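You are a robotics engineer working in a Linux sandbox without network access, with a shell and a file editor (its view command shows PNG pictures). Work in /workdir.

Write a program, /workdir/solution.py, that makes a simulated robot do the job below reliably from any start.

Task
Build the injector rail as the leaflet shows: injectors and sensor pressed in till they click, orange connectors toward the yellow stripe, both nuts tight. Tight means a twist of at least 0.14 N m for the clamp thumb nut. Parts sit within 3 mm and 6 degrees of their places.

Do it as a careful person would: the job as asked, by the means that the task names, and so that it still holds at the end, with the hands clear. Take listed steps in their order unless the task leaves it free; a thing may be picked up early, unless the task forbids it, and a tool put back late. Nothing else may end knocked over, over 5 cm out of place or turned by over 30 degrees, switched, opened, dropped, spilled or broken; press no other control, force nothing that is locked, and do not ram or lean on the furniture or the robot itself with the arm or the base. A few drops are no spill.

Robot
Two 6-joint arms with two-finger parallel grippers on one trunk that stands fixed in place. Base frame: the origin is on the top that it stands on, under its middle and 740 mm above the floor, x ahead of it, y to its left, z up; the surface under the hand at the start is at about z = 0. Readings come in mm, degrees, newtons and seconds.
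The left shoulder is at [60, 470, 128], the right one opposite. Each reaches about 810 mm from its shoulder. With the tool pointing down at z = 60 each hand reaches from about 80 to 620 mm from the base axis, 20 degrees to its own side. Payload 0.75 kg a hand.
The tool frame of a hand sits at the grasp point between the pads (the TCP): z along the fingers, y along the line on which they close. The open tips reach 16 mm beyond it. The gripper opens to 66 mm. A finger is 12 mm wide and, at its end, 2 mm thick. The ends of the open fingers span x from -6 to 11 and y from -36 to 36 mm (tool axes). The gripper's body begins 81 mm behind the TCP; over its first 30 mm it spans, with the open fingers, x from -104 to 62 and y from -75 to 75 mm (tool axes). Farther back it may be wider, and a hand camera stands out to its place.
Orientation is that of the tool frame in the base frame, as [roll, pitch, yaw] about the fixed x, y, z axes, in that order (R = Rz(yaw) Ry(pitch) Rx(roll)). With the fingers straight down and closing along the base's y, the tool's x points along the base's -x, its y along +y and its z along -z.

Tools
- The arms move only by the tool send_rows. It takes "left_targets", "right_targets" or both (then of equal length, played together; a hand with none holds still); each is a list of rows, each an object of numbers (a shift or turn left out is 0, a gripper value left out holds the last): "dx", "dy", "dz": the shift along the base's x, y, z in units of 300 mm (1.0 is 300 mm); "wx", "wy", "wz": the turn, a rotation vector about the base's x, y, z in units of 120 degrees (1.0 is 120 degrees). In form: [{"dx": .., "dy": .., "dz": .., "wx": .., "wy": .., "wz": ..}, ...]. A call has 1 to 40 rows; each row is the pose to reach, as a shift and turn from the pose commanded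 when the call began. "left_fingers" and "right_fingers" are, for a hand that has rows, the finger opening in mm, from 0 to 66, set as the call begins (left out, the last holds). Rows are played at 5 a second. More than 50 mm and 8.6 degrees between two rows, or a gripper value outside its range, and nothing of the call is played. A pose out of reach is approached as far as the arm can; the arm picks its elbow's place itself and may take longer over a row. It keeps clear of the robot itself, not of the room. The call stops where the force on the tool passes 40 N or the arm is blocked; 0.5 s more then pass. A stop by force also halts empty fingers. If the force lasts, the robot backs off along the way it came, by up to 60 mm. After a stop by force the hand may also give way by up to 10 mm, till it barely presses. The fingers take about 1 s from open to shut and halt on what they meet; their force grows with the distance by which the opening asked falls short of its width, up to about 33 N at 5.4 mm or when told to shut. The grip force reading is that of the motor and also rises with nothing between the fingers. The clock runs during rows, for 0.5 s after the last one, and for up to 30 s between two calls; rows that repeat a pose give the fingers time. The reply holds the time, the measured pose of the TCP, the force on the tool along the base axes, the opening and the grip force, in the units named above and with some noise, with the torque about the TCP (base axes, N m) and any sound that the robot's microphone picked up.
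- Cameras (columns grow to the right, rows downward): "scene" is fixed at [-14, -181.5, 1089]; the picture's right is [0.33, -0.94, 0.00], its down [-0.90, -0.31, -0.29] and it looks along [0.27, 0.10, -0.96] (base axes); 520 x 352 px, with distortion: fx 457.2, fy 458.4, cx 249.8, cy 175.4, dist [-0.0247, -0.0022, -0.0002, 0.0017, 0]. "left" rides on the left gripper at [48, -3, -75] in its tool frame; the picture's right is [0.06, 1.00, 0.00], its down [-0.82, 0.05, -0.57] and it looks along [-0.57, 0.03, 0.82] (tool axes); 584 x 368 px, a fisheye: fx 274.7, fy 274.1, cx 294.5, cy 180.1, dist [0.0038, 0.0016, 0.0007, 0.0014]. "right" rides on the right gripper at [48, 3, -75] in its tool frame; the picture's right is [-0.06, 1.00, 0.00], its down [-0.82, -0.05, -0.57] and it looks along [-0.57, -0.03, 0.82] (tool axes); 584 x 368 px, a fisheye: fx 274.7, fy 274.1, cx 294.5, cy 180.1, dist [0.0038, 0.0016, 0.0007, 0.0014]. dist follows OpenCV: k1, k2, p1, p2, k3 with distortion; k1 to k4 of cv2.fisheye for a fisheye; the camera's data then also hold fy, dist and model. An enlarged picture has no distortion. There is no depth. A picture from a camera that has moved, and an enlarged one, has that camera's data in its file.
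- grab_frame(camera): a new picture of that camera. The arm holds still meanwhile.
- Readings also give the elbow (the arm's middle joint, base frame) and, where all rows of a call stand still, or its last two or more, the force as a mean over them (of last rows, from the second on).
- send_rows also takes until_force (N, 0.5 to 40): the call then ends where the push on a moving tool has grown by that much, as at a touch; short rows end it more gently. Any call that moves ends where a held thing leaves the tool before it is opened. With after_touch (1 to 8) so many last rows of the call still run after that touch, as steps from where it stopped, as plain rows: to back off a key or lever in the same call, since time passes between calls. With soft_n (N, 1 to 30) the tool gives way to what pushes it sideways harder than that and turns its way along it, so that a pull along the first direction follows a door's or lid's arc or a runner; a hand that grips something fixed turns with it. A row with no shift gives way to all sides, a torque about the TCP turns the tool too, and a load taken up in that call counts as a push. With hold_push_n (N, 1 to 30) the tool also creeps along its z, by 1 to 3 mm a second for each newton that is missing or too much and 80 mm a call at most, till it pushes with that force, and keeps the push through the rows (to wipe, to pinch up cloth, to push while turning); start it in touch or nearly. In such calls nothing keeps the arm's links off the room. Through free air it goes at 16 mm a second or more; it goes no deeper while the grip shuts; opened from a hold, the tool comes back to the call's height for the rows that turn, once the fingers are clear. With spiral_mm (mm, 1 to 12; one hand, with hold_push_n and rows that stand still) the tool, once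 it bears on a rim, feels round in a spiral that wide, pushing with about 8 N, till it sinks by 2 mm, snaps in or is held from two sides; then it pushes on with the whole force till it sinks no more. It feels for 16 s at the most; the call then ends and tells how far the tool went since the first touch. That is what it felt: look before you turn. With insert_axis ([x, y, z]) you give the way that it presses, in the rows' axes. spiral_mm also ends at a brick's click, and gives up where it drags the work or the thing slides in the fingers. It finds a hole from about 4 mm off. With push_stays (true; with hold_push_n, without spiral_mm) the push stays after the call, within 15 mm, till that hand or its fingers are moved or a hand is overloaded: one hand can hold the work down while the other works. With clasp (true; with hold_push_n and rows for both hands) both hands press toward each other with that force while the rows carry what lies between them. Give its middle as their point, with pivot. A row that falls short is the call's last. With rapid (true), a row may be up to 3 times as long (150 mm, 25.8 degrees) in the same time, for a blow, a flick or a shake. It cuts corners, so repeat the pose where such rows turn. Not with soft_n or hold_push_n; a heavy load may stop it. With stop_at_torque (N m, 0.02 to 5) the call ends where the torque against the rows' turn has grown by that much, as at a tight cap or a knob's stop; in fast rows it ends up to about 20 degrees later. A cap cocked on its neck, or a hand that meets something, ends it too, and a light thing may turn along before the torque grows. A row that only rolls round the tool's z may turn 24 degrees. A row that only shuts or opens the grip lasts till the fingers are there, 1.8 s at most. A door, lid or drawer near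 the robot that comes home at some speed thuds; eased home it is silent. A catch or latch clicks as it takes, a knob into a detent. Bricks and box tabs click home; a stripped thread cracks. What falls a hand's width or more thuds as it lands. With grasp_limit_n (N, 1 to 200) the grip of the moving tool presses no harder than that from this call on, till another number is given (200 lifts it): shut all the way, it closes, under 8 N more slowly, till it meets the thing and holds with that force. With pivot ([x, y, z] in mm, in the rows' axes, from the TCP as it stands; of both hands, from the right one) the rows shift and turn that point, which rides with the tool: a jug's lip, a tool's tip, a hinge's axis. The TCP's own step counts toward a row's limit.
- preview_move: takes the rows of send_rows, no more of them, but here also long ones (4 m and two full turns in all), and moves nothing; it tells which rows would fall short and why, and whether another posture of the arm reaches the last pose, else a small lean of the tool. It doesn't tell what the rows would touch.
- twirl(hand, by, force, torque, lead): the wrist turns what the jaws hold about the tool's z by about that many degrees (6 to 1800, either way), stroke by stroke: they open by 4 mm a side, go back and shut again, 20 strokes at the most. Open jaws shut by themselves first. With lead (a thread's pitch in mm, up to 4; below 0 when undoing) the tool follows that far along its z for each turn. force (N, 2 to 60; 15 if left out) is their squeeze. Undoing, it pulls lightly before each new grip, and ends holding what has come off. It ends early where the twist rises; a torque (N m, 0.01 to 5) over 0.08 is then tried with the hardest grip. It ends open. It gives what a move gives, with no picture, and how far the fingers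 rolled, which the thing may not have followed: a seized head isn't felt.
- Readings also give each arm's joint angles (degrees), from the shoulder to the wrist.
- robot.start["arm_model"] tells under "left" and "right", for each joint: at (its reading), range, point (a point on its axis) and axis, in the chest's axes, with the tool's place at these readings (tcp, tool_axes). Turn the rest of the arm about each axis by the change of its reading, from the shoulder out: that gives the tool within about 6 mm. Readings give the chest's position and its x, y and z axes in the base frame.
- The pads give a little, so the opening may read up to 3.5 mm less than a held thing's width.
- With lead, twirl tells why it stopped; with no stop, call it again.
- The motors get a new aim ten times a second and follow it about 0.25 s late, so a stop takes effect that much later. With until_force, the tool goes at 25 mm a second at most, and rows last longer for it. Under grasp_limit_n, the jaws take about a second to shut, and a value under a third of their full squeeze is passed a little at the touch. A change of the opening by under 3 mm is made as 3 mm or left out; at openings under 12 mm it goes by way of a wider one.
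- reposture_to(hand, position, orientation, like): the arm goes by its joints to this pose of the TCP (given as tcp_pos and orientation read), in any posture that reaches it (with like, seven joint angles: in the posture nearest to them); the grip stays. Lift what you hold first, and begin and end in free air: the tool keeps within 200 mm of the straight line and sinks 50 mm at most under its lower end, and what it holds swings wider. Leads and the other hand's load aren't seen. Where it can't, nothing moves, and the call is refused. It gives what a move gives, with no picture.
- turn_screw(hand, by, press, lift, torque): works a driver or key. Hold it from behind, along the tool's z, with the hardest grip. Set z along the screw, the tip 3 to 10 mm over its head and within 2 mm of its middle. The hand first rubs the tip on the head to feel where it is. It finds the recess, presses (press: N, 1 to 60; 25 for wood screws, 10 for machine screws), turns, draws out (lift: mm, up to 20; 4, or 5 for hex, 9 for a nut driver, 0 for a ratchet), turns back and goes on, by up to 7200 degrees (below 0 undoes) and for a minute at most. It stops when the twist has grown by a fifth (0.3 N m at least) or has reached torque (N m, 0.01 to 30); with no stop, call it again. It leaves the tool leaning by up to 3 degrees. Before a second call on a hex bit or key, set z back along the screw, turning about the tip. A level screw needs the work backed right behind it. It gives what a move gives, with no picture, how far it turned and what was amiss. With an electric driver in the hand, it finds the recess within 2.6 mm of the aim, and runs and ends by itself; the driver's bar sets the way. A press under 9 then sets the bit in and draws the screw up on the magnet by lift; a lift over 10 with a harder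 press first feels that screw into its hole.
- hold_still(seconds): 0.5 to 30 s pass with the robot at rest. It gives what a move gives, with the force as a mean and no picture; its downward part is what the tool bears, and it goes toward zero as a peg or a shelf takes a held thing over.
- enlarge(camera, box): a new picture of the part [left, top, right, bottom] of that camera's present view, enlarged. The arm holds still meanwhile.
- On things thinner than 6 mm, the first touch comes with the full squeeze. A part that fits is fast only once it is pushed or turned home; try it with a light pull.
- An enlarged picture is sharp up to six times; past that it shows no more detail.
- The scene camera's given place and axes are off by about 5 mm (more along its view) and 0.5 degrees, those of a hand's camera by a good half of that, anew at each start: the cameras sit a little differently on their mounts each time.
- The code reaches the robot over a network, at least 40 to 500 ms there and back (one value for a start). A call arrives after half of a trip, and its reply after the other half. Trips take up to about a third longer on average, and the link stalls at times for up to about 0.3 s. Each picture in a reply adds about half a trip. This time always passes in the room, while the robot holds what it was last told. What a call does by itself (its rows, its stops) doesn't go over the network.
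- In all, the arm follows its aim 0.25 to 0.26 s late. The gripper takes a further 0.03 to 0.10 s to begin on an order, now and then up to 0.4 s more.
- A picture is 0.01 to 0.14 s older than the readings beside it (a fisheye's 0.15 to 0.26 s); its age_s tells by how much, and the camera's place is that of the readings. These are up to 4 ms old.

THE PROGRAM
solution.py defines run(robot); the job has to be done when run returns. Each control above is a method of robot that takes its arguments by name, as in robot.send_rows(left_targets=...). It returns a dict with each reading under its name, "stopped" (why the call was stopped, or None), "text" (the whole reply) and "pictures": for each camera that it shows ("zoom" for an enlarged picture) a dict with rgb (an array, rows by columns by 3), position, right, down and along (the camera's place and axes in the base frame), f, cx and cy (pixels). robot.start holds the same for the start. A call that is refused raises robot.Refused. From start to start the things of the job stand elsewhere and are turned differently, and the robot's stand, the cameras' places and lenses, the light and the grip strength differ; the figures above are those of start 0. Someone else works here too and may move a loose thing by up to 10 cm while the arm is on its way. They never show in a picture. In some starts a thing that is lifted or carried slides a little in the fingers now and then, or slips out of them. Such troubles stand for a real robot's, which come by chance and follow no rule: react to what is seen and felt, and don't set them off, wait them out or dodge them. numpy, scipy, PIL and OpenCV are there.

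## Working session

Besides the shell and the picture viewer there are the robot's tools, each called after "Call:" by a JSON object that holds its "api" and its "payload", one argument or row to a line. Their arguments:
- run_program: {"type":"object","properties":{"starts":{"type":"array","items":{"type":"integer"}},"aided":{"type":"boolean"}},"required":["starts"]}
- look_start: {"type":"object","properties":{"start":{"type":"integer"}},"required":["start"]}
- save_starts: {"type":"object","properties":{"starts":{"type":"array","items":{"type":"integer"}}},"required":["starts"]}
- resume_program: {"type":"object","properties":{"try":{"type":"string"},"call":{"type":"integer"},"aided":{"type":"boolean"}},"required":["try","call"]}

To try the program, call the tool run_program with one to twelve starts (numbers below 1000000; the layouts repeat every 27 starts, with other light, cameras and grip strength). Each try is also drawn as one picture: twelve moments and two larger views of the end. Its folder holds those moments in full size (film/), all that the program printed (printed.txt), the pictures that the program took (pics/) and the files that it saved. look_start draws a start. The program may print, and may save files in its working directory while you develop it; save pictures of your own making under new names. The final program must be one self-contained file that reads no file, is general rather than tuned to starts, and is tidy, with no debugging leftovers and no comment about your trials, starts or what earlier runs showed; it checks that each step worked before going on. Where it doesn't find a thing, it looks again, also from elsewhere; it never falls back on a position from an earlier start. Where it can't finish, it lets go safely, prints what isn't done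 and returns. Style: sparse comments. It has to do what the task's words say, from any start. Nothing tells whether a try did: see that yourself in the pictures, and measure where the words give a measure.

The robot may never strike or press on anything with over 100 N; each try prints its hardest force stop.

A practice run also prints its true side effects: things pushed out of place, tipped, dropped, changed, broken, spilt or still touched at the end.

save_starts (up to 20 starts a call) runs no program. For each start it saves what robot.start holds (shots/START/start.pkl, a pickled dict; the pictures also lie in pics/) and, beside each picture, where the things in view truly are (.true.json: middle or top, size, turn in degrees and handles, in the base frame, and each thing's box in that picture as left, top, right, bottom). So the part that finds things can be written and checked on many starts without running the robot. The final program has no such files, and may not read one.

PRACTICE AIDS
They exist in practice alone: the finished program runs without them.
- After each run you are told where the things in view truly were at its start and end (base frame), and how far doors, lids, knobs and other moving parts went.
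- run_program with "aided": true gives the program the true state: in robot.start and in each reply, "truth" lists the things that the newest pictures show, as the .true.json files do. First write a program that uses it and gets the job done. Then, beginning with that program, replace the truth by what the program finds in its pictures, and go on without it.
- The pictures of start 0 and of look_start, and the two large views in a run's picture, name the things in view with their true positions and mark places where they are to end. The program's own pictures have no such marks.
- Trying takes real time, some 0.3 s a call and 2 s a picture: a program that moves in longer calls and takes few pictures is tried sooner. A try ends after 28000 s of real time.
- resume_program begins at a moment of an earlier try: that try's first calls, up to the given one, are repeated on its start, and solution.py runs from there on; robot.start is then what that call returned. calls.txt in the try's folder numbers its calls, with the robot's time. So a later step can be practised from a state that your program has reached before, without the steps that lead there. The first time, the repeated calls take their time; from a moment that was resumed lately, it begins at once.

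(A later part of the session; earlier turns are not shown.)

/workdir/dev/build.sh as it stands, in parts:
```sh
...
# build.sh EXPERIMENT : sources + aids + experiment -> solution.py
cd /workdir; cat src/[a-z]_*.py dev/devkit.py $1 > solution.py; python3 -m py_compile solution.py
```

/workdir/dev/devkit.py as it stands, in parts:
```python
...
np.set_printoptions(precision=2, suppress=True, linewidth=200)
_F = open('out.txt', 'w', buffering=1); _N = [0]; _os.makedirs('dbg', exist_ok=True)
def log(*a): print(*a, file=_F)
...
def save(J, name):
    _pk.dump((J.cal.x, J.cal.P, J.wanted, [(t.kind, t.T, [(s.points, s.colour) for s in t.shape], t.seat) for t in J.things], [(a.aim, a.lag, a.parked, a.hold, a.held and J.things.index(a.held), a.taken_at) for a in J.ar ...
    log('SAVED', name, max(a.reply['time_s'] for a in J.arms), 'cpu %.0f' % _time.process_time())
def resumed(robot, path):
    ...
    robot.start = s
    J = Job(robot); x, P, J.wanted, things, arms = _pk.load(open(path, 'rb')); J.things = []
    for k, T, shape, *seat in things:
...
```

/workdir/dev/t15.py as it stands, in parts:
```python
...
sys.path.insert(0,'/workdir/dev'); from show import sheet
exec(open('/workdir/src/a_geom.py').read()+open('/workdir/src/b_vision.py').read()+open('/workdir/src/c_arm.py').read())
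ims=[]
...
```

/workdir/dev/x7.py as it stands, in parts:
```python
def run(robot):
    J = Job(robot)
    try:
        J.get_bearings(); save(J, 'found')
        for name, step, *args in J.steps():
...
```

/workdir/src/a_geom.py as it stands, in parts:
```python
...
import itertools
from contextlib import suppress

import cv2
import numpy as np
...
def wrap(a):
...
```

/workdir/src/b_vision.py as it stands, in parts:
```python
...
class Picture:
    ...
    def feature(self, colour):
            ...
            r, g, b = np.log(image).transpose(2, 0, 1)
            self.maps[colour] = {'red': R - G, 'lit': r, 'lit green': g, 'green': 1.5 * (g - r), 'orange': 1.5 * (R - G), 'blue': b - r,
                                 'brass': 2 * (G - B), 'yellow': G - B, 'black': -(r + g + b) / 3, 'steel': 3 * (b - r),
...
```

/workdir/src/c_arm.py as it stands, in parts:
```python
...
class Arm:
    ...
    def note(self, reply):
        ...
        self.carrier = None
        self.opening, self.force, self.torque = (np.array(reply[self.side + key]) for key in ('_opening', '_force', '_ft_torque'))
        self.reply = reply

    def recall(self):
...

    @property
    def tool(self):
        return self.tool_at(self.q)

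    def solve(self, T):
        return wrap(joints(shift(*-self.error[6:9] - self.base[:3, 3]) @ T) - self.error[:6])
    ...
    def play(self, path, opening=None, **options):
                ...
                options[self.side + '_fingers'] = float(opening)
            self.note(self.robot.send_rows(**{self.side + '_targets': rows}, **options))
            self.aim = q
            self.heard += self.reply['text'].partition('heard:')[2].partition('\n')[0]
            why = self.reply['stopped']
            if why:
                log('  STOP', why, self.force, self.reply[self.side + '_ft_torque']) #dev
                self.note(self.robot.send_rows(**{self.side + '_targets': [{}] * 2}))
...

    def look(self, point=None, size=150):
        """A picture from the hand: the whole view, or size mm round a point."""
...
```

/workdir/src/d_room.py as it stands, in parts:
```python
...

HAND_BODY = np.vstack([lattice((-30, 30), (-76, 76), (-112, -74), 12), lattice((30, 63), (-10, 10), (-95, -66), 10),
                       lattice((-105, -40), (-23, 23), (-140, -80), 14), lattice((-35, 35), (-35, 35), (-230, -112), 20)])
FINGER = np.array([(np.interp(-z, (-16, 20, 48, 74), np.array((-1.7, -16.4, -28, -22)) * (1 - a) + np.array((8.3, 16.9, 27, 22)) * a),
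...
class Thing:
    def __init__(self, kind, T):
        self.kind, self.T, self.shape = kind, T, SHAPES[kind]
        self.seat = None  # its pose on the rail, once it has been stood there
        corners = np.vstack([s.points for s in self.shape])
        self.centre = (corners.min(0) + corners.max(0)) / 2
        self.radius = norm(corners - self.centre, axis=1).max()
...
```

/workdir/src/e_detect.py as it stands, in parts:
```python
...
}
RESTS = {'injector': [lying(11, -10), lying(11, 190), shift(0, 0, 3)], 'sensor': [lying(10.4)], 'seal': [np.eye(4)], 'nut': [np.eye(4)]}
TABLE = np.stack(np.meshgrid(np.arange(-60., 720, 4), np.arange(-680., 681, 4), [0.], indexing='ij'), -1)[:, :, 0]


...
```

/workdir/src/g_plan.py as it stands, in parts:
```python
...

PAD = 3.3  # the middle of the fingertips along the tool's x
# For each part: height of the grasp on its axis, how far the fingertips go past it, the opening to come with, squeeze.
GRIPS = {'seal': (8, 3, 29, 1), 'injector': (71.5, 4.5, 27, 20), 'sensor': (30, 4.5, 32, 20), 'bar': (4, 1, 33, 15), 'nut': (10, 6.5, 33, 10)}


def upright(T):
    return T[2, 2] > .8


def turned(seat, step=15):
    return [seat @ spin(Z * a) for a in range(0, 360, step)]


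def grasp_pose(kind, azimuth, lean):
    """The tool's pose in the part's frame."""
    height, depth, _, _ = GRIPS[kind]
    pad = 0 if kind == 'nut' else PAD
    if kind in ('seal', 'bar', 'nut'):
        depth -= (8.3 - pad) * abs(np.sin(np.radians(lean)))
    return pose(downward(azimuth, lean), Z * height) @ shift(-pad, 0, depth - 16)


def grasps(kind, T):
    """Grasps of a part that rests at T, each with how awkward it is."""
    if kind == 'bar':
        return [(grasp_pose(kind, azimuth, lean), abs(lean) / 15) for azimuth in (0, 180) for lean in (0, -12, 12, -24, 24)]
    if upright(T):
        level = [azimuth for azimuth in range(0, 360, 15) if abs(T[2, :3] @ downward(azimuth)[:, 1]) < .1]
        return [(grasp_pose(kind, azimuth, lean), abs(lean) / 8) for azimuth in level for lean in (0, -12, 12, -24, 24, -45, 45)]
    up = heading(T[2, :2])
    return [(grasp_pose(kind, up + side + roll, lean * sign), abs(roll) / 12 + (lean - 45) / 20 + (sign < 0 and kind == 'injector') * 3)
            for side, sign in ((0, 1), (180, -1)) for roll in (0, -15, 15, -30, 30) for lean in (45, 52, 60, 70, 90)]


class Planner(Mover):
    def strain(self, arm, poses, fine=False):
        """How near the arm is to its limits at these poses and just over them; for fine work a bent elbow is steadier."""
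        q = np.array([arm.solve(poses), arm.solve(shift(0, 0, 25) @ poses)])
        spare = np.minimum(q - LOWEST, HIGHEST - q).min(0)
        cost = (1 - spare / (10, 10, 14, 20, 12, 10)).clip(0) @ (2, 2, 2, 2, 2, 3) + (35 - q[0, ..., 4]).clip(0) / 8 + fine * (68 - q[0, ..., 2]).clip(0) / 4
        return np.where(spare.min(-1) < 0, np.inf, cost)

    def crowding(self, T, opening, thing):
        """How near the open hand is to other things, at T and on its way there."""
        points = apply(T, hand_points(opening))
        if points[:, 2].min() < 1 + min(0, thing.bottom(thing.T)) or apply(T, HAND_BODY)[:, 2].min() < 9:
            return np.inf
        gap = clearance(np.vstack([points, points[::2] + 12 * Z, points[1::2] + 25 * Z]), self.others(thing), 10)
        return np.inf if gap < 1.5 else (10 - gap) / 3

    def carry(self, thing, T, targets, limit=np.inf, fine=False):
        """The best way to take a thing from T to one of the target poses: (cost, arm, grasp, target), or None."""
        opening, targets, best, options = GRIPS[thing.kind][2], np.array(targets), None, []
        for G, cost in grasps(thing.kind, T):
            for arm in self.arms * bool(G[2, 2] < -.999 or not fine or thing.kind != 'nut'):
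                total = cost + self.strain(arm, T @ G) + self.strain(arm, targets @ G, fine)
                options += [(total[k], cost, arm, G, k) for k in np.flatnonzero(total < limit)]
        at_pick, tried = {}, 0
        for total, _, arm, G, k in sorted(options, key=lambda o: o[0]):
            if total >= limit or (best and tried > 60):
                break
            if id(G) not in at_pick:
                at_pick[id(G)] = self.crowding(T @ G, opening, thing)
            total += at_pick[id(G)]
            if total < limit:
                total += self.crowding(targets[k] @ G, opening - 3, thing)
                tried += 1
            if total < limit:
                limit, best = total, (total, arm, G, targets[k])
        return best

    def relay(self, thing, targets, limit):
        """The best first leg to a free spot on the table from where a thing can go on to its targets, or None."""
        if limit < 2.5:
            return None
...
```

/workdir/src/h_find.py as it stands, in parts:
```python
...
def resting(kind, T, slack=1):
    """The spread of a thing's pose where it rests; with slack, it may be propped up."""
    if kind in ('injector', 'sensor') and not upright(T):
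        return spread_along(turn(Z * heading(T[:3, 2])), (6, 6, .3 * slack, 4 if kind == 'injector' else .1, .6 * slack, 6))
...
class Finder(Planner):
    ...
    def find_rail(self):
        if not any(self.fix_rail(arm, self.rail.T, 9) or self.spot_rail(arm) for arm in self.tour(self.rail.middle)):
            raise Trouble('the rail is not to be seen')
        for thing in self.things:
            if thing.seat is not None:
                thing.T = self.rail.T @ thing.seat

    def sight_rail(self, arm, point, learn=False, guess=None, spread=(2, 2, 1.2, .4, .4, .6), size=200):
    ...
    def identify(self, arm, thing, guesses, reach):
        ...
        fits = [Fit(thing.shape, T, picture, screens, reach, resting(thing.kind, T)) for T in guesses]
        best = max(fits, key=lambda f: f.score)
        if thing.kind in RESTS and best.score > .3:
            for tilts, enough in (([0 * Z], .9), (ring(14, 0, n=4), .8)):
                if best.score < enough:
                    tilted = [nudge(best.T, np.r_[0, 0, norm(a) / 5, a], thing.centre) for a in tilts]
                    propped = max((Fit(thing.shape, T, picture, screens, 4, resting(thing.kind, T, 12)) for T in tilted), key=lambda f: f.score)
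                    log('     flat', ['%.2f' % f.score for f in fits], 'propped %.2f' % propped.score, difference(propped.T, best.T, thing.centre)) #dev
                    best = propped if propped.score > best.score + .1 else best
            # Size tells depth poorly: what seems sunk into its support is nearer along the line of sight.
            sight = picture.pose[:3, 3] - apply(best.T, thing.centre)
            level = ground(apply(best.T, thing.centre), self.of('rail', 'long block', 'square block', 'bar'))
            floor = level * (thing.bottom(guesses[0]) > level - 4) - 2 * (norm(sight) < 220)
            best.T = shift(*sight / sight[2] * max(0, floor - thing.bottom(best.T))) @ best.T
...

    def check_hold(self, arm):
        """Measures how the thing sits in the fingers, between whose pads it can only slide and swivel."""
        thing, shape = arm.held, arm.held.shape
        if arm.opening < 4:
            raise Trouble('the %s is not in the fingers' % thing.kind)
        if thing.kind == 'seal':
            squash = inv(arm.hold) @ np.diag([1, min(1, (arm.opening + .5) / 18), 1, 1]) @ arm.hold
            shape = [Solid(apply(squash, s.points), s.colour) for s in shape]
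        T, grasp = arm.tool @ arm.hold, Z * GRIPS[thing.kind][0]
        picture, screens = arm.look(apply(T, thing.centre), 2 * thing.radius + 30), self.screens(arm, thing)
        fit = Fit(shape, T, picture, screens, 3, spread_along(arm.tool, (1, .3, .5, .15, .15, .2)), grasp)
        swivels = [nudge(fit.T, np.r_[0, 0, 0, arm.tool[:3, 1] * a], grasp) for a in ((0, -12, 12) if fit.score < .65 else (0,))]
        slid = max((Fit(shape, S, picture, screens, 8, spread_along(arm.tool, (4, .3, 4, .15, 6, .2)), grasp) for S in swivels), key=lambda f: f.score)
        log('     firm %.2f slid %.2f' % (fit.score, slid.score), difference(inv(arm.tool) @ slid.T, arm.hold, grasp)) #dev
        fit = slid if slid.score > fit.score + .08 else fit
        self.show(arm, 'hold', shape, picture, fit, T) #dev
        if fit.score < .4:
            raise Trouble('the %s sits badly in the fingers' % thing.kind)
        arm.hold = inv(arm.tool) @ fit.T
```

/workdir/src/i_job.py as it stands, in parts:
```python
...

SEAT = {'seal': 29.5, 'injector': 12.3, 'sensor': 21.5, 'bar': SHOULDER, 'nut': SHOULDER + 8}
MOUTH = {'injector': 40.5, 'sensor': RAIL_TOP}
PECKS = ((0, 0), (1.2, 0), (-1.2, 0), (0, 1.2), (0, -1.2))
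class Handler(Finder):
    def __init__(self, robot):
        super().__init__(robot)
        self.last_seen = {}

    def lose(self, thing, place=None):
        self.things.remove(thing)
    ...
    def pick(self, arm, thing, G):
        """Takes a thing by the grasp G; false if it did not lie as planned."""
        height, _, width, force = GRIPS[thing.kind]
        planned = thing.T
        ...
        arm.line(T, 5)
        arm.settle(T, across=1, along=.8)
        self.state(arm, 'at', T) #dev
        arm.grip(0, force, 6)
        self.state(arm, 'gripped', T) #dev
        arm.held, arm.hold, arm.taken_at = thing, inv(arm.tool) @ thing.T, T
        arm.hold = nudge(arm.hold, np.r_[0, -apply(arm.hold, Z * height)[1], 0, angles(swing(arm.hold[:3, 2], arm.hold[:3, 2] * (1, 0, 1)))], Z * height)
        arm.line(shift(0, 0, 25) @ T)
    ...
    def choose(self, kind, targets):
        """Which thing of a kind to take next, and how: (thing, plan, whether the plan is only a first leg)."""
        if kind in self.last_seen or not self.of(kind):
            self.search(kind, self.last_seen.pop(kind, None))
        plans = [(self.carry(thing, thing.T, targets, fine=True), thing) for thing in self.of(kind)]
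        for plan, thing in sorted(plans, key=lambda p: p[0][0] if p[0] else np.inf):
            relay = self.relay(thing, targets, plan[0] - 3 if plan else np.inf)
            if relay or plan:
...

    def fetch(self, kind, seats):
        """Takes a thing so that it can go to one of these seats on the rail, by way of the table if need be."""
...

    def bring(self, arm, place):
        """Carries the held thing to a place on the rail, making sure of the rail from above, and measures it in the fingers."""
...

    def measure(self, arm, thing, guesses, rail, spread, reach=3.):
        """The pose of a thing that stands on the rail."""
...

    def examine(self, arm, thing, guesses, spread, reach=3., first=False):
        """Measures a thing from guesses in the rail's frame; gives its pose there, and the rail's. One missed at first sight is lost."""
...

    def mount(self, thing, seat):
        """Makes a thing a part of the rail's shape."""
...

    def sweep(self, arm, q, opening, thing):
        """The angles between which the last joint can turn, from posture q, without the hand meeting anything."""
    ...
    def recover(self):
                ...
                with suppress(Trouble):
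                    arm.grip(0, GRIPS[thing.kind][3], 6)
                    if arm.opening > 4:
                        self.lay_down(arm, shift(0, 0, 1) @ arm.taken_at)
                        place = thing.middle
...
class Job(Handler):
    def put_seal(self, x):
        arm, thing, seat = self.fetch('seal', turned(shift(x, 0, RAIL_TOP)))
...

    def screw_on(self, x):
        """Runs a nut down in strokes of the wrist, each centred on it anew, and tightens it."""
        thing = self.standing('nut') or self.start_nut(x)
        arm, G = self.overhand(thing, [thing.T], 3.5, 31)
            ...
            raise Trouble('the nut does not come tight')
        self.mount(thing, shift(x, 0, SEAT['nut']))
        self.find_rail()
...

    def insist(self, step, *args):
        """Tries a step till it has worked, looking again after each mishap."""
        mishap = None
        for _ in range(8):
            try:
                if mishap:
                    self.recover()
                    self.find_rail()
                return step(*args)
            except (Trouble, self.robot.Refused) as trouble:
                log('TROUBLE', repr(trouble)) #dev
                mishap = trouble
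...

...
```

```bash
cd /workdir/dev; python3 - <<'E'
from ed import *
sub('b_vision.py', "'green': 1.5 * (g - r),", "'green': 1.5 * (g - r).clip(-.05),")
sub('c_arm.py', """        self.opening, self.force, self.torque = (np.array(reply[self.side + key]) for key in ('_opening', '_force', '_ft_torque'))
        self.reply = reply
""", """        self.opening, self.squeeze, self.force, self.torque = (
            np.array(reply[self.side + key]) for key in ('_opening', '_finger_force', '_force', '_ft_torque'))
        self.reply = reply #dev
""")
sub('c_arm.py', """            self.note(self.robot.send_rows(**{self.side + '_targets': rows}, **options))
            self.aim = q
            self.heard += self.reply['text'].partition('heard:')[2].partition('\\n')[0]
            why = self.reply['stopped']
""", """            reply = self.robot.send_rows(**{self.side + '_targets': rows}, **options)
            self.note(reply)
            self.aim, why = q, reply['stopped']
            self.heard += reply['text'].partition('heard:')[2].partition('\\n')[0]
""")
sub('c_arm.py', """    def look(self, point=None""", """    @property
    def gripping(self):
        return self.opening > 4 and self.squeeze > 1

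    def look(self, point=None""")
sub('d_room.py', """        self.seat = None  # its pose on the rail, once it has been stood there
""", """        self.seat = None  # its pose on the rail, once it has been stood there
        self.clicked = False
""")
sub('d_room.py', """HAND_BODY = np.vstack([lattice((-30, 30), (-76, 76), (-112, -74), 12), lattice((30, 63), (-10, 10), (-95, -66), 10),
""", """PALM = (-30, 30), (-76, 76), (-112, -74)
HAND_BODY = np.vstack([lattice(*PALM, 12), lattice((30, 63), (-10, 10), (-95, -66), 10),
""")
sub('e_detect.py', """RESTS = {'injector': [lying(11, -10), lying(11, 190), shift(0, 0, 3)], 'sensor': [lying(10.4)], 'seal': [np.eye(4)], 'nut': [np.eye(4)]}
""", """RESTS = {'injector': [lying(11, -10), lying(11, 190), shift(0, 0, 3)], 'sensor': [lying(10.4)], 'seal': [np.eye(4)], 'nut': [np.eye(4)]}
TUMBLED = {'seal': [lying(9)], 'nut': [lying(11), shift(0, 0, 16) @ spin(X * 180)]}
""")
between_marks('g_plan.py', "PAD = 3.3", "class Planner", '''PAD = 3.3  # the middle of the fingertips along the tool's x
# For each part: height of the grasp on its axis, how far the fingertips go past it, the opening to come with and to shut to, squeeze.
GRIPS = {'seal': (8, 3, 29, 14.5, 200), 'injector': (71.5, 4.5, 27, 0, 20), 'sensor': (30, 4.5, 32, 0, 20),
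         'bar': (4, 1, 33, 0, 15), 'nut': (10, 6.5, 33, 0, 10)}


def upright(T):
    return T[2, 2] > .7


def inverted(T):
    return T[2, 2] < -.7


def turned(seat, step=15):
    return [seat @ spin(Z * a) for a in range(0, 360, step)]


def grasp_pose(kind, azimuth, lean):
    """The tool's pose in the part's frame."""
    height, depth = GRIPS[kind][:2]
    pad = 0 if kind == 'nut' else PAD
    if kind in ('seal', 'bar', 'nut'):
        depth -= (8.3 - pad) * abs(np.sin(np.radians(lean)))
    if kind == 'seal' and abs(lean) > 30:
        height -= 3
    return pose(downward(azimuth, lean), Z * height) @ shift(-pad, 0, depth - 16)


def grasps(kind, T):
    """Grasps of a part that rests at T, each with how awkward it is."""
    if kind == 'bar':
        return [(grasp_pose(kind, azimuth, lean), abs(lean) / 15) for azimuth in (0, 180) for lean in (0, -12, 12, -24, 24)]
    if kind == 'nut' and inverted(T):
        over = shift(0, 0, 18) @ spin(X * 180)
        return [(over @ G, cost) for G, cost in grasps(kind, T @ over)]
    up = heading(T[2, :2])
    if upright(T):
        level = [azimuth for azimuth in up + np.arange(0, 360, 15) if abs(T[2, :3] @ downward(azimuth)[:, 1]) < .1]
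        return [(grasp_pose(kind, azimuth, lean), abs(lean) / 8) for azimuth in level for lean in (0, -12, 12, -24, 24, -45, 45)]
    return [(grasp_pose(kind, up + side + roll, lean * sign), abs(roll) / 12 + (lean - 45) / 20 + (sign < 0 and kind == 'injector') * 3)
            for side, sign in ((0, 1), (180, -1)) for roll in (0, -15, 15, -30, 30)[:1 if kind in TUMBLED else 5] for lean in (45, 52, 60, 70, 90)]


''')
between_marks('g_plan.py', "class Planner", None, '''class Planner(Mover):
    def __init__(self, robot):
        super().__init__(robot)
        self.tried = []
        self.palm = lattice(*PALM, 40)

    def strain(self, arm, poses, fine=False):
        """How near the arm is to its limits at these poses and just over them; for fine work a bent elbow is steadier."""
        q = np.array([arm.solve(poses), arm.solve(shift(0, 0, 25) @ poses)])
        spare = np.minimum(q - LOWEST, HIGHEST - q).min(0)
        cost = (1 - spare / (10, 10, 14, 20, 12, 10)).clip(0) @ (2, 2, 2, 2, 2, 3) + (35 - q[0, ..., 4]).clip(0) / 8
        palm = self.palm @ poses[..., :3, :3].swapaxes(-1, -2) + poses[..., None, :3, 3] - arm.base[:3, 3]
        at_base = ((norm(palm[..., :2], axis=-1) < 118) & (palm[..., 2] < 40)).any(-1)
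        return np.where((spare.min(-1) < 0) | at_base, np.inf, cost + fine * (68 - q[0, ..., 2]).clip(0) / 4)

    def staleness(self, poses):
        """How often such tool poses have been tried before."""
        return sum((norm(poses[..., :3, 3] - T[:3, 3], axis=-1) < 10) & ((poses[..., :3, :3] * T[:3, :3]).sum((-1, -2)) > 2.6) for T in self.tried)

    def crowding(self, T, opening, thing):
        """How near the open hand is to other things, at T and on its way there."""
        points = apply(T, hand_points(opening))
        if points[:, 2].min() < 1 + min(0, thing.bottom(thing.T)) or apply(T, HAND_BODY)[:, 2].min() < 9:
            return np.inf
        gap = clearance(np.vstack([points, points[::2] + 12 * Z, points[1::2] + 25 * Z]), self.others(thing), 10)
        return np.inf if gap < 1.5 else (10 - gap) / 3

    def carry(self, thing, T, targets, limit=np.inf, fine=False):
        """The best way to take a thing from T to one of the target poses: (cost, arm, grasp, target), or None."""
        opening, targets, best, options = GRIPS[thing.kind][2], np.array(targets), None, []
        most_lean = {'nut': 1, 'seal': 30}.get(thing.kind, 180) if fine else 180
        for G, cost in grasps(thing.kind, T):
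            for arm in self.arms * bool(between(G[:3, 2], -Z) < most_lean):
                total = cost + self.strain(arm, T @ G) + self.strain(arm, targets @ G, fine) + self.staleness(T @ G) + self.staleness(targets @ G)
                options += [(total[k], arm, G, k) for k in np.flatnonzero(total < limit)]
        at_pick, weighed = {}, 0
        for total, arm, G, k in sorted(options, key=lambda o: o[0]):
            if total >= limit or (best and weighed > 60):
                break
            if id(G) not in at_pick:
                at_pick[id(G)] = self.crowding(T @ G, opening, thing)
            total += at_pick[id(G)]
            if total < limit:
                total += self.crowding(targets[k] @ G, opening - 3, thing)
                weighed += 1
            if total < limit:
                limit, best = total, (total, arm, G, targets[k])
        return best

    def free_spots(self, thing, goal):
        """Places on the table that both the arm nearest the thing and the arm nearest its goal reach, best first."""
        giver, taker = (min(self.arms, key=lambda arm: norm(arm.base[:3, 3] - p)) for p in (thing.middle, goal))
        spots, out = [], []
        for x, y in itertools.product(range(120, 500, 25), range(-400, 401, 25)):
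            away = {arm: norm(arm.base[:2, 3] - (x, y)) for arm in self.arms}
            farthest = max(away[giver], away[taker], 480)
            if farthest < 580 and min(away.values()) > 260:
                gap = clearance(ring(thing.radius * .7, 8, x, y, 12), self.others(thing), 70)
                if gap > 22:
                    spots.append((farthest / 15 - gap / 10 + norm(thing.middle[:2] - (x, y)) / 400, x, y))
        for _, x, y in sorted(spots):
            if all(np.hypot(x - u, y - v) > 60 for u, v in out):
                out.append((x, y))
        return out[:10]

    def relay(self, thing, targets, limit):
        """The best first leg to a free spot on the table from where a thing can go on to its targets, or None."""
        if limit < 2.5:
            return None
        round_one, flip = thing.kind in TUMBLED, inverted(thing.T) and thing.kind == 'nut'
        rest = TUMBLED['nut'][0] if flip else max(RESTS.get(thing.kind, [np.eye(4)])[:2], key=lambda R: R[2, :3] @ thing.T[2, :3])
        rest, best = shift(*-apply(rest, thing.centre)[:2], 0) @ rest, None
        for count, (x, y) in enumerate(self.free_spots(thing, targets[0, :3, 3])):
            for yaw in [0] if round_one and not flip else range(0, 360, 30):
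                T = shift(x, y, 0) @ spin(Z * yaw) @ rest
                second = self.carry(thing, T, turned(shift(x, y, 0), 30) if flip else targets, limit, fine=not flip)
                first = second and self.carry(thing, thing.T, turned(T) if round_one else [T], (limit - second[0]) * 2)
                if first:
                    limit, best = second[0] + first[0] / 2, first
            if best and count >= 2:
                break
        return best


''')

sub('h_find.py', """    if kind in ('injector', 'sensor') and not upright(T):""", """    if kind in RESTS and abs(T[2, 2]) < .7:""")
sub('h_find.py', """        if not any(self.fix_rail(arm, self.rail.T, 9) or self.spot_rail(arm) for arm in self.tour(self.rail.middle)):
            raise Trouble('the rail is not to be seen')
        for thing in self.things:
            if thing.seat is not None:
                thing.T = self.rail.T @ thing.seat
""", """        \"\"\"Looks for the rail anew, and gives the arm that sees it.\"\"\"
        for arm in self.tour(self.rail.middle):
            if self.fix_rail(arm, self.rail.T, 9) or self.spot_rail(arm):
                for thing in self.things:
                    if thing.seat is not None:
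                        thing.T = self.rail.T @ thing.seat
                return arm
        raise Trouble('the rail is not to be seen')
""")
sub('h_find.py', """        best = max(fits, key=lambda f: f.score)
        if thing.kind in RESTS and best.score > .3:
""", """        best = max(fits, key=lambda f: f.score)
        if thing.kind in TUMBLED and .15 < best.score < .85:
            middle, level = apply(best.T, thing.centre), thing.bottom(guesses[0])
            for rest in RESTS[thing.kind] + TUMBLED[thing.kind]:
                for yaw in [0] if rest[2, 2] ** 2 > .5 else range(0, 360, 30):
                    T = spin(Z * yaw) @ rest
                    T = shift(*(middle - apply(T, thing.centre))[:2], level) @ T
                    fit = Fit(thing.shape, T, picture, screens, 6, resting(thing.kind, T))
                    best = fit if fit.score > best.score + .02 else best
            log('     tumbled %.2f' % best.score, best.T[:3, 2]) #dev
        if thing.kind in GRIPS and best.score > .3:
""")
between_marks('h_find.py', "    def check_hold", None, '''    def check_hold(self, arm):
        """Measures how the thing sits in the fingers, between whose pads it can only slide and swivel."""
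        thing, shape = arm.held, arm.held.shape
        if not arm.gripping:
            raise Trouble('the %s is not in the fingers' % thing.kind)
        if thing.kind == 'seal':
            squash = inv(arm.hold) @ np.diag([1, min(1, (arm.opening + 1) / 18), 1, 1]) @ arm.hold
            shape = [Solid(apply(squash, s.points), s.colour) for s in shape]
        T, grasp = arm.tool @ arm.hold, Z * GRIPS[thing.kind][0]
        picture, screens = arm.look(apply(T, thing.centre), 2 * thing.radius + 30), self.screens(arm, thing)
        fit = Fit(shape, T, picture, screens, 3, spread_along(arm.tool, (1, .3, .5, .15, .15, .2)), grasp)
        swivels = [nudge(fit.T, np.r_[0, 0, 0, arm.tool[:3, 1] * a], grasp) for a in ((0, -12, 12) if fit.score < .65 else (0,))]
        loose = spread_along(arm.tool, (2, .3, .7, .15, 6, .2) if thing.kind == 'seal' and fit.score > .6 else (4, .3, 4, .15, 6, .2))
        slid = max((Fit(shape, S, picture, screens, 8, loose, grasp) for S in swivels), key=lambda f: f.score)
        log('     firm %.2f slid %.2f' % (fit.score, slid.score), difference(inv(arm.tool) @ slid.T, arm.hold, grasp)) #dev
        fit = slid if slid.score > fit.score + .08 else fit
        self.show(arm, 'hold', shape, picture, fit, T) #dev
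        if fit.score < .4:
            raise Trouble('the %s sits badly in the fingers' % thing.kind)
        arm.hold = inv(arm.tool) @ fit.T


''')

J = 'i_job.py'
sub(J, """SEAT = {'seal': 29.5, 'injector': 12.3, 'sensor': 21.5, 'bar': SHOULDER, 'nut': SHOULDER + 8}
""", """PLACES = {'seal': PORTS, 'injector': PORTS, 'sensor': [SENSOR_PORT], 'bar': [0], 'nut': STUDS}
# Heights on the rail: fast in place, standing there loosely, and at the port's mouth.
SEAT = {'seal': 29.5, 'injector': 12.3, 'sensor': 21.5, 'bar': SHOULDER, 'nut': SHOULDER + 8}
LOOSE = dict(SEAT, injector=14.3, sensor=23.5, nut=STUD_TOP - 2)
""")
sub(J, """        self.last_seen = {}
""", """        self.last_seen = {}
        self.vacant = {kind: list(places) for kind, places in PLACES.items()}
""")
sub(J, "height, _, width, force = GRIPS[thing.kind]", "height, _, width, shut, force = GRIPS[thing.kind]")
sub(J, """        arm.settle(T, across=1, along=.8)
        self.state(arm, 'at', T) #dev
        arm.grip(0, force, 6)
""", """        arm.settle(T, across=1, along=.8)
        self.state(arm, 'at', T) #dev
        if norm(difference(T, arm.tool)[:3]) > 4:
            raise Trouble('the hand does not get to the ' + thing.kind)
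        arm.grip(shut, force, 6)
""")
sub(J, """        for plan, thing in sorted(plans, key=lambda p: p[0][0] if p[0] else np.inf):
""", """        for plan, thing in sorted(plans, key=lambda p: (self.rail.distance(p[1].cloud) > 6, p[0][0] if p[0] else np.inf)):
""")
sub(J, """        \"\"\"Which thing of a kind to take next, and how: (thing, plan, whether the plan is only a first leg).\"\"\"
""", """        \"\"\"Which thing to take next, one astray on the rail first, and how: (thing, plan, whether that is only a first leg).\"\"\"
""")
between_marks(J, "    def fetch", "    def bring", '''    def fetch(self, kind, height, step=15):
        """Takes a thing so that it can go to a vacant place, by way of the table if need be; gives the arm, the thing and its pose there."""
        for _ in range(10):
            strays = [thing for thing in self.of(*PLACES) if thing.kind != kind or len(self.of(kind)) > 1]
            x = max(self.vacant[kind], key=lambda x: clearance(apply(self.rail.T, [(x, 0, height)]), strays, 20))
            thing, (cost, arm, G, target), relay = self.choose(kind, self.rail.T @ np.array(turned(shift(x, 0, height), step)))
            log('plan', thing.kind, 'relay' if relay else 'direct', arm.side, '%.1f' % cost, thing.middle, arm.solve(thing.T @ G), (thing.T @ G)[:3, 2], '->', target[:3, 3], arm.solve(target @ G), (target @ G)[:3, 2]) #dev
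            seat = inv(self.rail.T) @ target
            self.tried.append(thing.T @ G)
            if self.pick(arm, thing, G):
                self.tried.append(target @ G)
                if not relay:
                    return arm, thing, seat
                self.lay_down(arm, target @ inv(arm.hold))
                thing.T = target
        raise Trouble('could not get hold of the ' + kind)

''')
between_marks(J, "    def measure", "    def examine", '''    def measure(self, arm, thing, guesses, rail, spread, reach=3., least=.45):
        """The pose of a thing that stands on the rail."""
        picture = arm.look(apply(guesses[0], thing.centre), 2 * thing.radius + 30)
        screens = [(fingers(arm.opening), arm.tool), (self.rail.shape, rail)]
        fit = max((Fit(thing.shape, T, picture, screens, reach, spread, slack=.35) for T in guesses), key=lambda f: f.score)
        self.show(arm, 'set ' + thing.kind, thing.shape, picture, fit, guesses[0]) #dev
        if fit.score < least:
            raise Missing('the %s is not where it was put' % thing.kind)
        return fit.T

''')
between_marks(J, "    def mount", "    def sweep", '''    def review(self, arm):
        """Looks whether a lost part has ended up in one of its places."""
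        for kind, x in [(kind, x) for kind in self.last_seen for x in self.vacant[kind]]:
            if kind in self.last_seen:
                thing, rail = Thing(kind, np.eye(4)), self.rail.T
                seats = np.array(turned(shift(x, 0, LOOSE[kind]), 30 if kind == 'injector' else 360))
                with suppress(Missing):
                    found = inv(rail) @ self.measure(arm, thing, rail @ seats, rail, (1, 1, 1, 1, 1, 9 if kind == 'injector' else .1), 2, .65)
                    self.put(thing, seats[0] @ spin(Z * heading(found[:3, 0]) * (kind == 'injector')))
                    self.things.append(thing)
                    del self.last_seen[kind]
                    log('ADOPTED', kind, x) #dev

    def mount(self, thing, seat):
        """Makes a thing a part of the rail's shape."""
        self.things.remove(thing)
        self.wanted[thing.kind] -= 1
        self.vacant[thing.kind].remove(round(seat[0, 3]))
        covered = [s for s in self.rail.shape if s.planes is None and norm(s.points.mean(0)[:2] - seat[:2, 3]) < 1]
        self.rail.shape = [s for s in self.rail.shape if s not in covered] + [Solid(apply(seat, s.points), s.colour) for s in thing.shape]

''')
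sub(J, """                    arm.grip(0, GRIPS[thing.kind][3], 6)
                    if arm.opening > 4:
""", """                    arm.grip(*GRIPS[thing.kind][3:], 6)
                    if arm.gripping:
""")
between_marks(J, "    def put_seal", "    def screw_on", '''    def put_seal(self):
        thing = self.standing('seal')
        if thing:
            arm, _ = self.overhand(thing, [thing.T], 13, 26)
        else:
            arm, thing, seat = self.fetch('seal', RAIL_TOP)
            rail = self.align(arm, shift(0, 0, -1) @ seat, 3.5, .45)
            self.lower(arm, rail, SEAT['seal'])
            self.state(arm, 'down', rail @ seat @ inv(arm.hold), arm.hold[:3, 3]) #dev
            self.let_go(arm)
            self.put(thing, shift(0, 0, SEAT['seal'] - RAIL_TOP) @ seat)
        seat = thing.seat
        cocked = [nudge(seat, np.r_[0, 0, 2, 25 * a], thing.centre) for a in ring(1, 0, n=6)]
        found, rail = self.examine(arm, thing, [seat] + cocked, (1.5, 1.5, 1.5, 10, 10, .1), 2.5, first=True)
        thing.T, thing.seat = rail @ found, None
        miss = difference(found, seat, thing.centre)
        log('SEAL', miss, tr(arm, 'seal', thing.middle)) #dev
        if between(found[:3, 2], Z) > 8 or norm(miss[:3]) > 3:
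            raise Trouble('the seal does not sit in its port')
        self.mount(thing, seat)

    def stand(self, kind):
        """Puts an injector or the sensor loosely into its port."""
        mouth = MOUTH[kind]
        arm, thing, seat = self.fetch(kind, mouth)
        for across, along in PECKS:
            side = (seat @ inv(arm.hold))[:3, 1]
            rail = self.align(arm, shift(*(across * np.cross(side, Z) + along * side - Z)) @ seat, 4, .5)
            left = self.lower(arm, rail, mouth - 6)
            self.state(arm, 'dipped', rail @ seat @ inv(arm.hold), arm.hold[:3, 3]) #dev
            if left < 2:
                break
            arm.line(shift(0, 0, 8) @ arm.tool)
        else:
            raise Trouble('the %s does not enter its port' % kind)
        arm.line(rail @ shift(0, 0, SEAT[kind] + 5 - mouth) @ seat @ inv(arm.hold), 3, learn=0)
        self.state(arm, 'down', rail @ seat @ inv(arm.hold), arm.hold[:3, 3]) #dev
        self.let_go(arm, -25 * arm.tool[:3, 2])
        self.put(thing, shift(0, 0, LOOSE[kind] - mouth) @ seat)
        log('STOOD', tr(arm, thing.kind, thing.middle)) #dev
        return thing

    def press_in(self, kind):
        """Stands an injector or the sensor in its port, turns the connector to the stripe, and presses till it clicks."""
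        thing, keyed = self.standing(kind) or self.stand(kind), kind == 'injector'
        height, width = (65, 22) if keyed else (40, 24)
        spread = (1.2, 1.2, 2, 2, 2, 8 if keyed else .1)
        x = thing.seat[0, 3]
        seat = shift(x, 0, SEAT[kind]) @ spin(Z * 180)
        arm, G = self.overhand(thing, [thing.T] + [self.rail.T @ seat] * keyed, height, width)
        guesses = [shift(0, 0, up) @ thing.seat @ spin(Z * a) for up in (0, 8) for a in (0, -30, 30)[:1 + 2 * keyed]]
        stood, rail = self.examine(arm, thing, guesses, spread, 4, first=not thing.clicked)
        log('   stands', stood[:3, 3], stood[:3, 2], heading(stood[:3, 0])) #dev
        top = apply(stood, Z * height)
        T = rail @ shift(*top - Z * height) @ spin(Z * heading(stood[:3, 0])) @ G
        arm.heard = ''
        arm.line(T, 5)
        arm.settle(T, across=.5)
        arm.grip(0, 200, 5)
        self.state(arm, 'gripped', T) #dev
        if not arm.gripping:
            raise Trouble('missed the ' + kind)
        upright_there = rail @ shift(x, 0, stood[2, 3]) @ spin(Z * heading(stood[:3, 0])) @ G
        if norm(top[:2] - (x, 0)) > 1.5 or stood[2, 3] > seat[2, 3] + 5:
            arm.settle(upright_there, across=.6, tries=4)
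            arm.push(5)
            self.state(arm, 'righted', upright_there) #dev
        if keyed:
            arm.roll(arm.q[5] + arm.solve(rail @ seat @ G)[5] - arm.solve(T)[5], 12)
            self.put(thing, shift(0, 0, 2) @ seat)
            for _ in range(4):
                stood, _ = self.examine(arm, thing, [thing.seat @ spin(Z * a) for a in (0, -20, 20)], spread)
                askew = wrap(heading(stood[:3, 0]) - 180)
                log('   askew %.1f' % askew, tr(arm, thing.kind, thing.middle)) #dev
                if abs(askew) < 1.5:
                    break
                arm.roll(arm.q[5] + askew)
        T = arm.tool
        with suppress(Stopped):
            for force in (8, 14, 20, 25, 29, 33, 37, 41, 45, 49):
                if not thing.clicked and 'snap' not in arm.heard:
                    arm.push(force)
                    self.state(arm, 'push %d' % force, T) #dev
        thing.clicked |= 'snap' in arm.heard
        arm.push(0)
        arm.grip(width, rows=3)
        arm.line(shift(0, 0, 28) @ T)
        stood, _ = self.examine(arm, thing, [seat, shift(0, 0, 8) @ seat], spread, 4)
        log('PRESSED', arm.heard, stood[:3, 3], stood[:3, 2], heading(stood[:3, 0]), tr(arm, thing.kind, thing.middle), tr(arm, 'rail', thing.middle)) #dev
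        if not thing.clicked:
            raise Trouble('the %s did not click' % kind)
        if keyed and abs(wrap(heading(stood[:3, 0]) - 180)) > 4:
            raise Trouble('the connector does not face the stripe')
        self.mount(thing, seat)

    def set_bar(self):
        arm, thing, seat = self.fetch('bar', STUD_TOP, 180)
        for across, along in PECKS:
            # The bar hides the rail below it, so the rail is sighted from either side.
            self.bring(arm, shift(0, 32, 14) @ seat)
            fit = self.sight_rail(arm, seat[:3, 3], size=400)
            arm.line(self.rail.T @ shift(0, -32, 14) @ seat @ inv(arm.hold))
            rail = self.sight_rail(arm, seat[:3, 3], guess=fit.T, spread=fit.spread, size=400).T
            T = self.poise(arm, rail, shift(along, across, 0) @ seat, 3)
            arm.line(shift(0, 0, 6) @ T)
            self.check_hold(arm)
            T = self.poise(arm, rail, shift(along, across, 0) @ seat, 3)
            arm.settle(T, arm.hold[:3, 3], .4, 1, .3)
            self.state(arm, 'poised', T, arm.hold[:3, 3]) #dev
            if self.lower(arm, rail, STUD_TOP - 6) < 2:
                break
            arm.line(shift(0, 0, 14) @ arm.tool)
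        else:
            raise Trouble('the bar does not go over the studs')
        arm.line(shift(0, 0, SHOULDER + 2 - (inv(rail) @ arm.tool @ arm.hold)[2, 3]) @ arm.tool, 3, learn=0)
        self.state(arm, 'down', rail @ seat @ inv(arm.hold), arm.hold[:3, 3]) #dev
        self.let_go(arm, 40 * Z)
        self.put(thing, shift(0, 0, SHOULDER - STUD_TOP) @ seat)
        return arm, thing, rail

    def put_bar(self):
        thing = self.standing('bar')
        if thing:
            arm, _ = self.overhand(thing, [thing.T], 25, 33)
            rail = self.sight_rail(arm, thing.seat[:3, 3], size=400).T
        else:
            arm, thing, rail = self.set_bar()
        seat, T = thing.seat, rail @ thing.seat
        picture = arm.look(apply(T, thing.centre), 400)
        fit = Fit(thing.shape, T, picture, [(fingers(arm.opening), arm.tool)], 4, spread_along(rail, (1, 1, 5, .5, 3, .5)), thing.centre)
        self.show(arm, 'set bar', thing.shape, picture, fit, T) #dev
        log('BAR', tr(arm, 'bar', thing.middle)) #dev
        thing.T, thing.seat = fit.T, None
        if fit.score < .5:
            self.lose(thing)
        if fit.score < .5 or abs(difference(fit.T, T, thing.centre)[2]) > 3.5:
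            raise Trouble('the bar does not lie on the shoulders of the studs')
        self.mount(thing, seat)

    def start_nut(self):
        """Sets a nut on its stud and turns it, till a light pull shows that the thread has caught."""
        arm, thing, seat = self.fetch('nut', STUD_TOP)
        arm.grip(0, 200, 3)
        q = arm.solve(self.rail.T @ seat @ inv(arm.hold))
        low, high = self.sweep(arm, q, arm.opening, thing)
        seat = seat @ spin(Z * (q[5] - np.clip(high - 200, low, q[5])))
        for across, along in PECKS:
            rail = self.align(arm, shift(across, along, 0) @ seat, 3, .4)
            tip = arm.hold[:3, 3]
            arm.dip(7, tip)
            self.state(arm, 'dipped', rail @ seat @ inv(arm.hold), tip) #dev
            arm.push(6, tip)
            self.state(arm, 'pushed', rail @ seat @ inv(arm.hold), tip) #dev
            log('      ', tr(arm, 'nut', (rail @ seat)[:3, 3])) #dev
            arm.roll(min(high, arm.q[5] + 200), 8, stop_at_torque=.15)
            self.state(arm, 'turned', rail @ seat @ inv(arm.hold), tip) #dev
            log('      ', tr(arm, 'nut', (rail @ seat)[:3, 3])) #dev
            before = arm.tool[2, 3]
            arm.dip(-4.5, tip)
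            log('   rise %.1f' % (arm.tool[2, 3] - before), arm.force, tr(arm, 'nut', (rail @ seat)[:3, 3]), tr(arm, 'rail', thing.middle)) #dev
            if arm.tool[2, 3] < before + 2.2:
                self.let_go(arm)
                self.put(thing, shift(seat[0, 3], 0, LOOSE['nut']))
                return thing
            arm.line(shift(0, 0, 10) @ arm.tool)
        raise Trouble('the nut does not catch on the stud')

''')
sub(J, """    def screw_on(self, x):""", """    def screw_on(self):""")
sub(J, "self.standing('nut') or self.start_nut(x)", "self.standing('nut') or self.start_nut()")
sub(J, "self.mount(thing, shift(x, 0, SEAT['nut']))", "self.mount(thing, shift(thing.seat[0, 3], 0, SEAT['nut']))")
between_marks(J, "    def insist", None, '''    def insist(self, step, *args):
        """Tries a step till it has worked, looking again after each mishap."""
        mishap = None
        for _ in range(8):
            try:
                if mishap:
                    self.recover()
                    if self.cal:
                        self.review(self.find_rail())
                return step(*args)
            except (Trouble, np.linalg.LinAlgError, self.robot.Refused) as trouble:
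                log('TROUBLE', repr(trouble)) #dev
                if max(a.reply['time_s'] for a in self.arms) > TIME_CAP: raise RuntimeError('time cap') #dev
                mishap = trouble
        raise Trouble(mishap)

    def steps(self):
        out = [('finding the parts', self.get_bearings)] + [('seal %d' % k, self.put_seal) for k in (1, 2, 3, 4)]
        out += [('injector %d' % k, self.press_in, 'injector') for k in (1, 2, 3, 4)]
        out += [('sensor', self.press_in, 'sensor'), ('clamp bar', self.put_bar)]
        return out + [('thumb nut %d' % k, self.screw_on) for k in (1, 2)]

    def withdraw(self):
        for move in [self.recover] + [partial(self.park, arm) for arm in sorted(self.arms, key=lambda arm: arm.parked)]:
            with suppress(Trouble, self.robot.Refused):
                move()


''')
sub('a_geom.py', "from contextlib import suppress\n", "from contextlib import suppress\nfrom functools import partial\n")
E
cd /workdir; python3 - <<'E'
s = open('dev/devkit.py').read()
s = s.replace("_F = open(", "TIME_CAP = 2300\n_F = open(")
s = s.replace("_pk.dump((J.cal.x, J.cal.P, J.wanted,", "_pk.dump((J.cal.x, J.cal.P, (J.wanted, J.vacant),").replace("x, P, J.wanted, things, arms", "x, P, (J.wanted, J.vacant), things, arms")
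s += '''def go_through(J, steps):
    try:
        for name, step, *args in steps:
            log('=====', name); J.insist(step, *args); save(J, name.replace(' ', ''))
        log('DONE')
    except Exception:
        import traceback; log(traceback.format_exc())
    J.withdraw()
'''
open('dev/devkit.py', 'w').write(s)
open('dev/x7.py', 'w').write('''def run(robot):
    J = Job(robot); go_through(J, J.steps())
''')
open('dev/x10.py', 'w').write('''def run(robot):
    global TIME_CAP; TIME_CAP = 900
    J = Job(robot); S = J.steps(); go_through(J, S[:2] + S[-3:])
''')
E
dev/build.sh dev/x10.py
```

```text
(no output)
```

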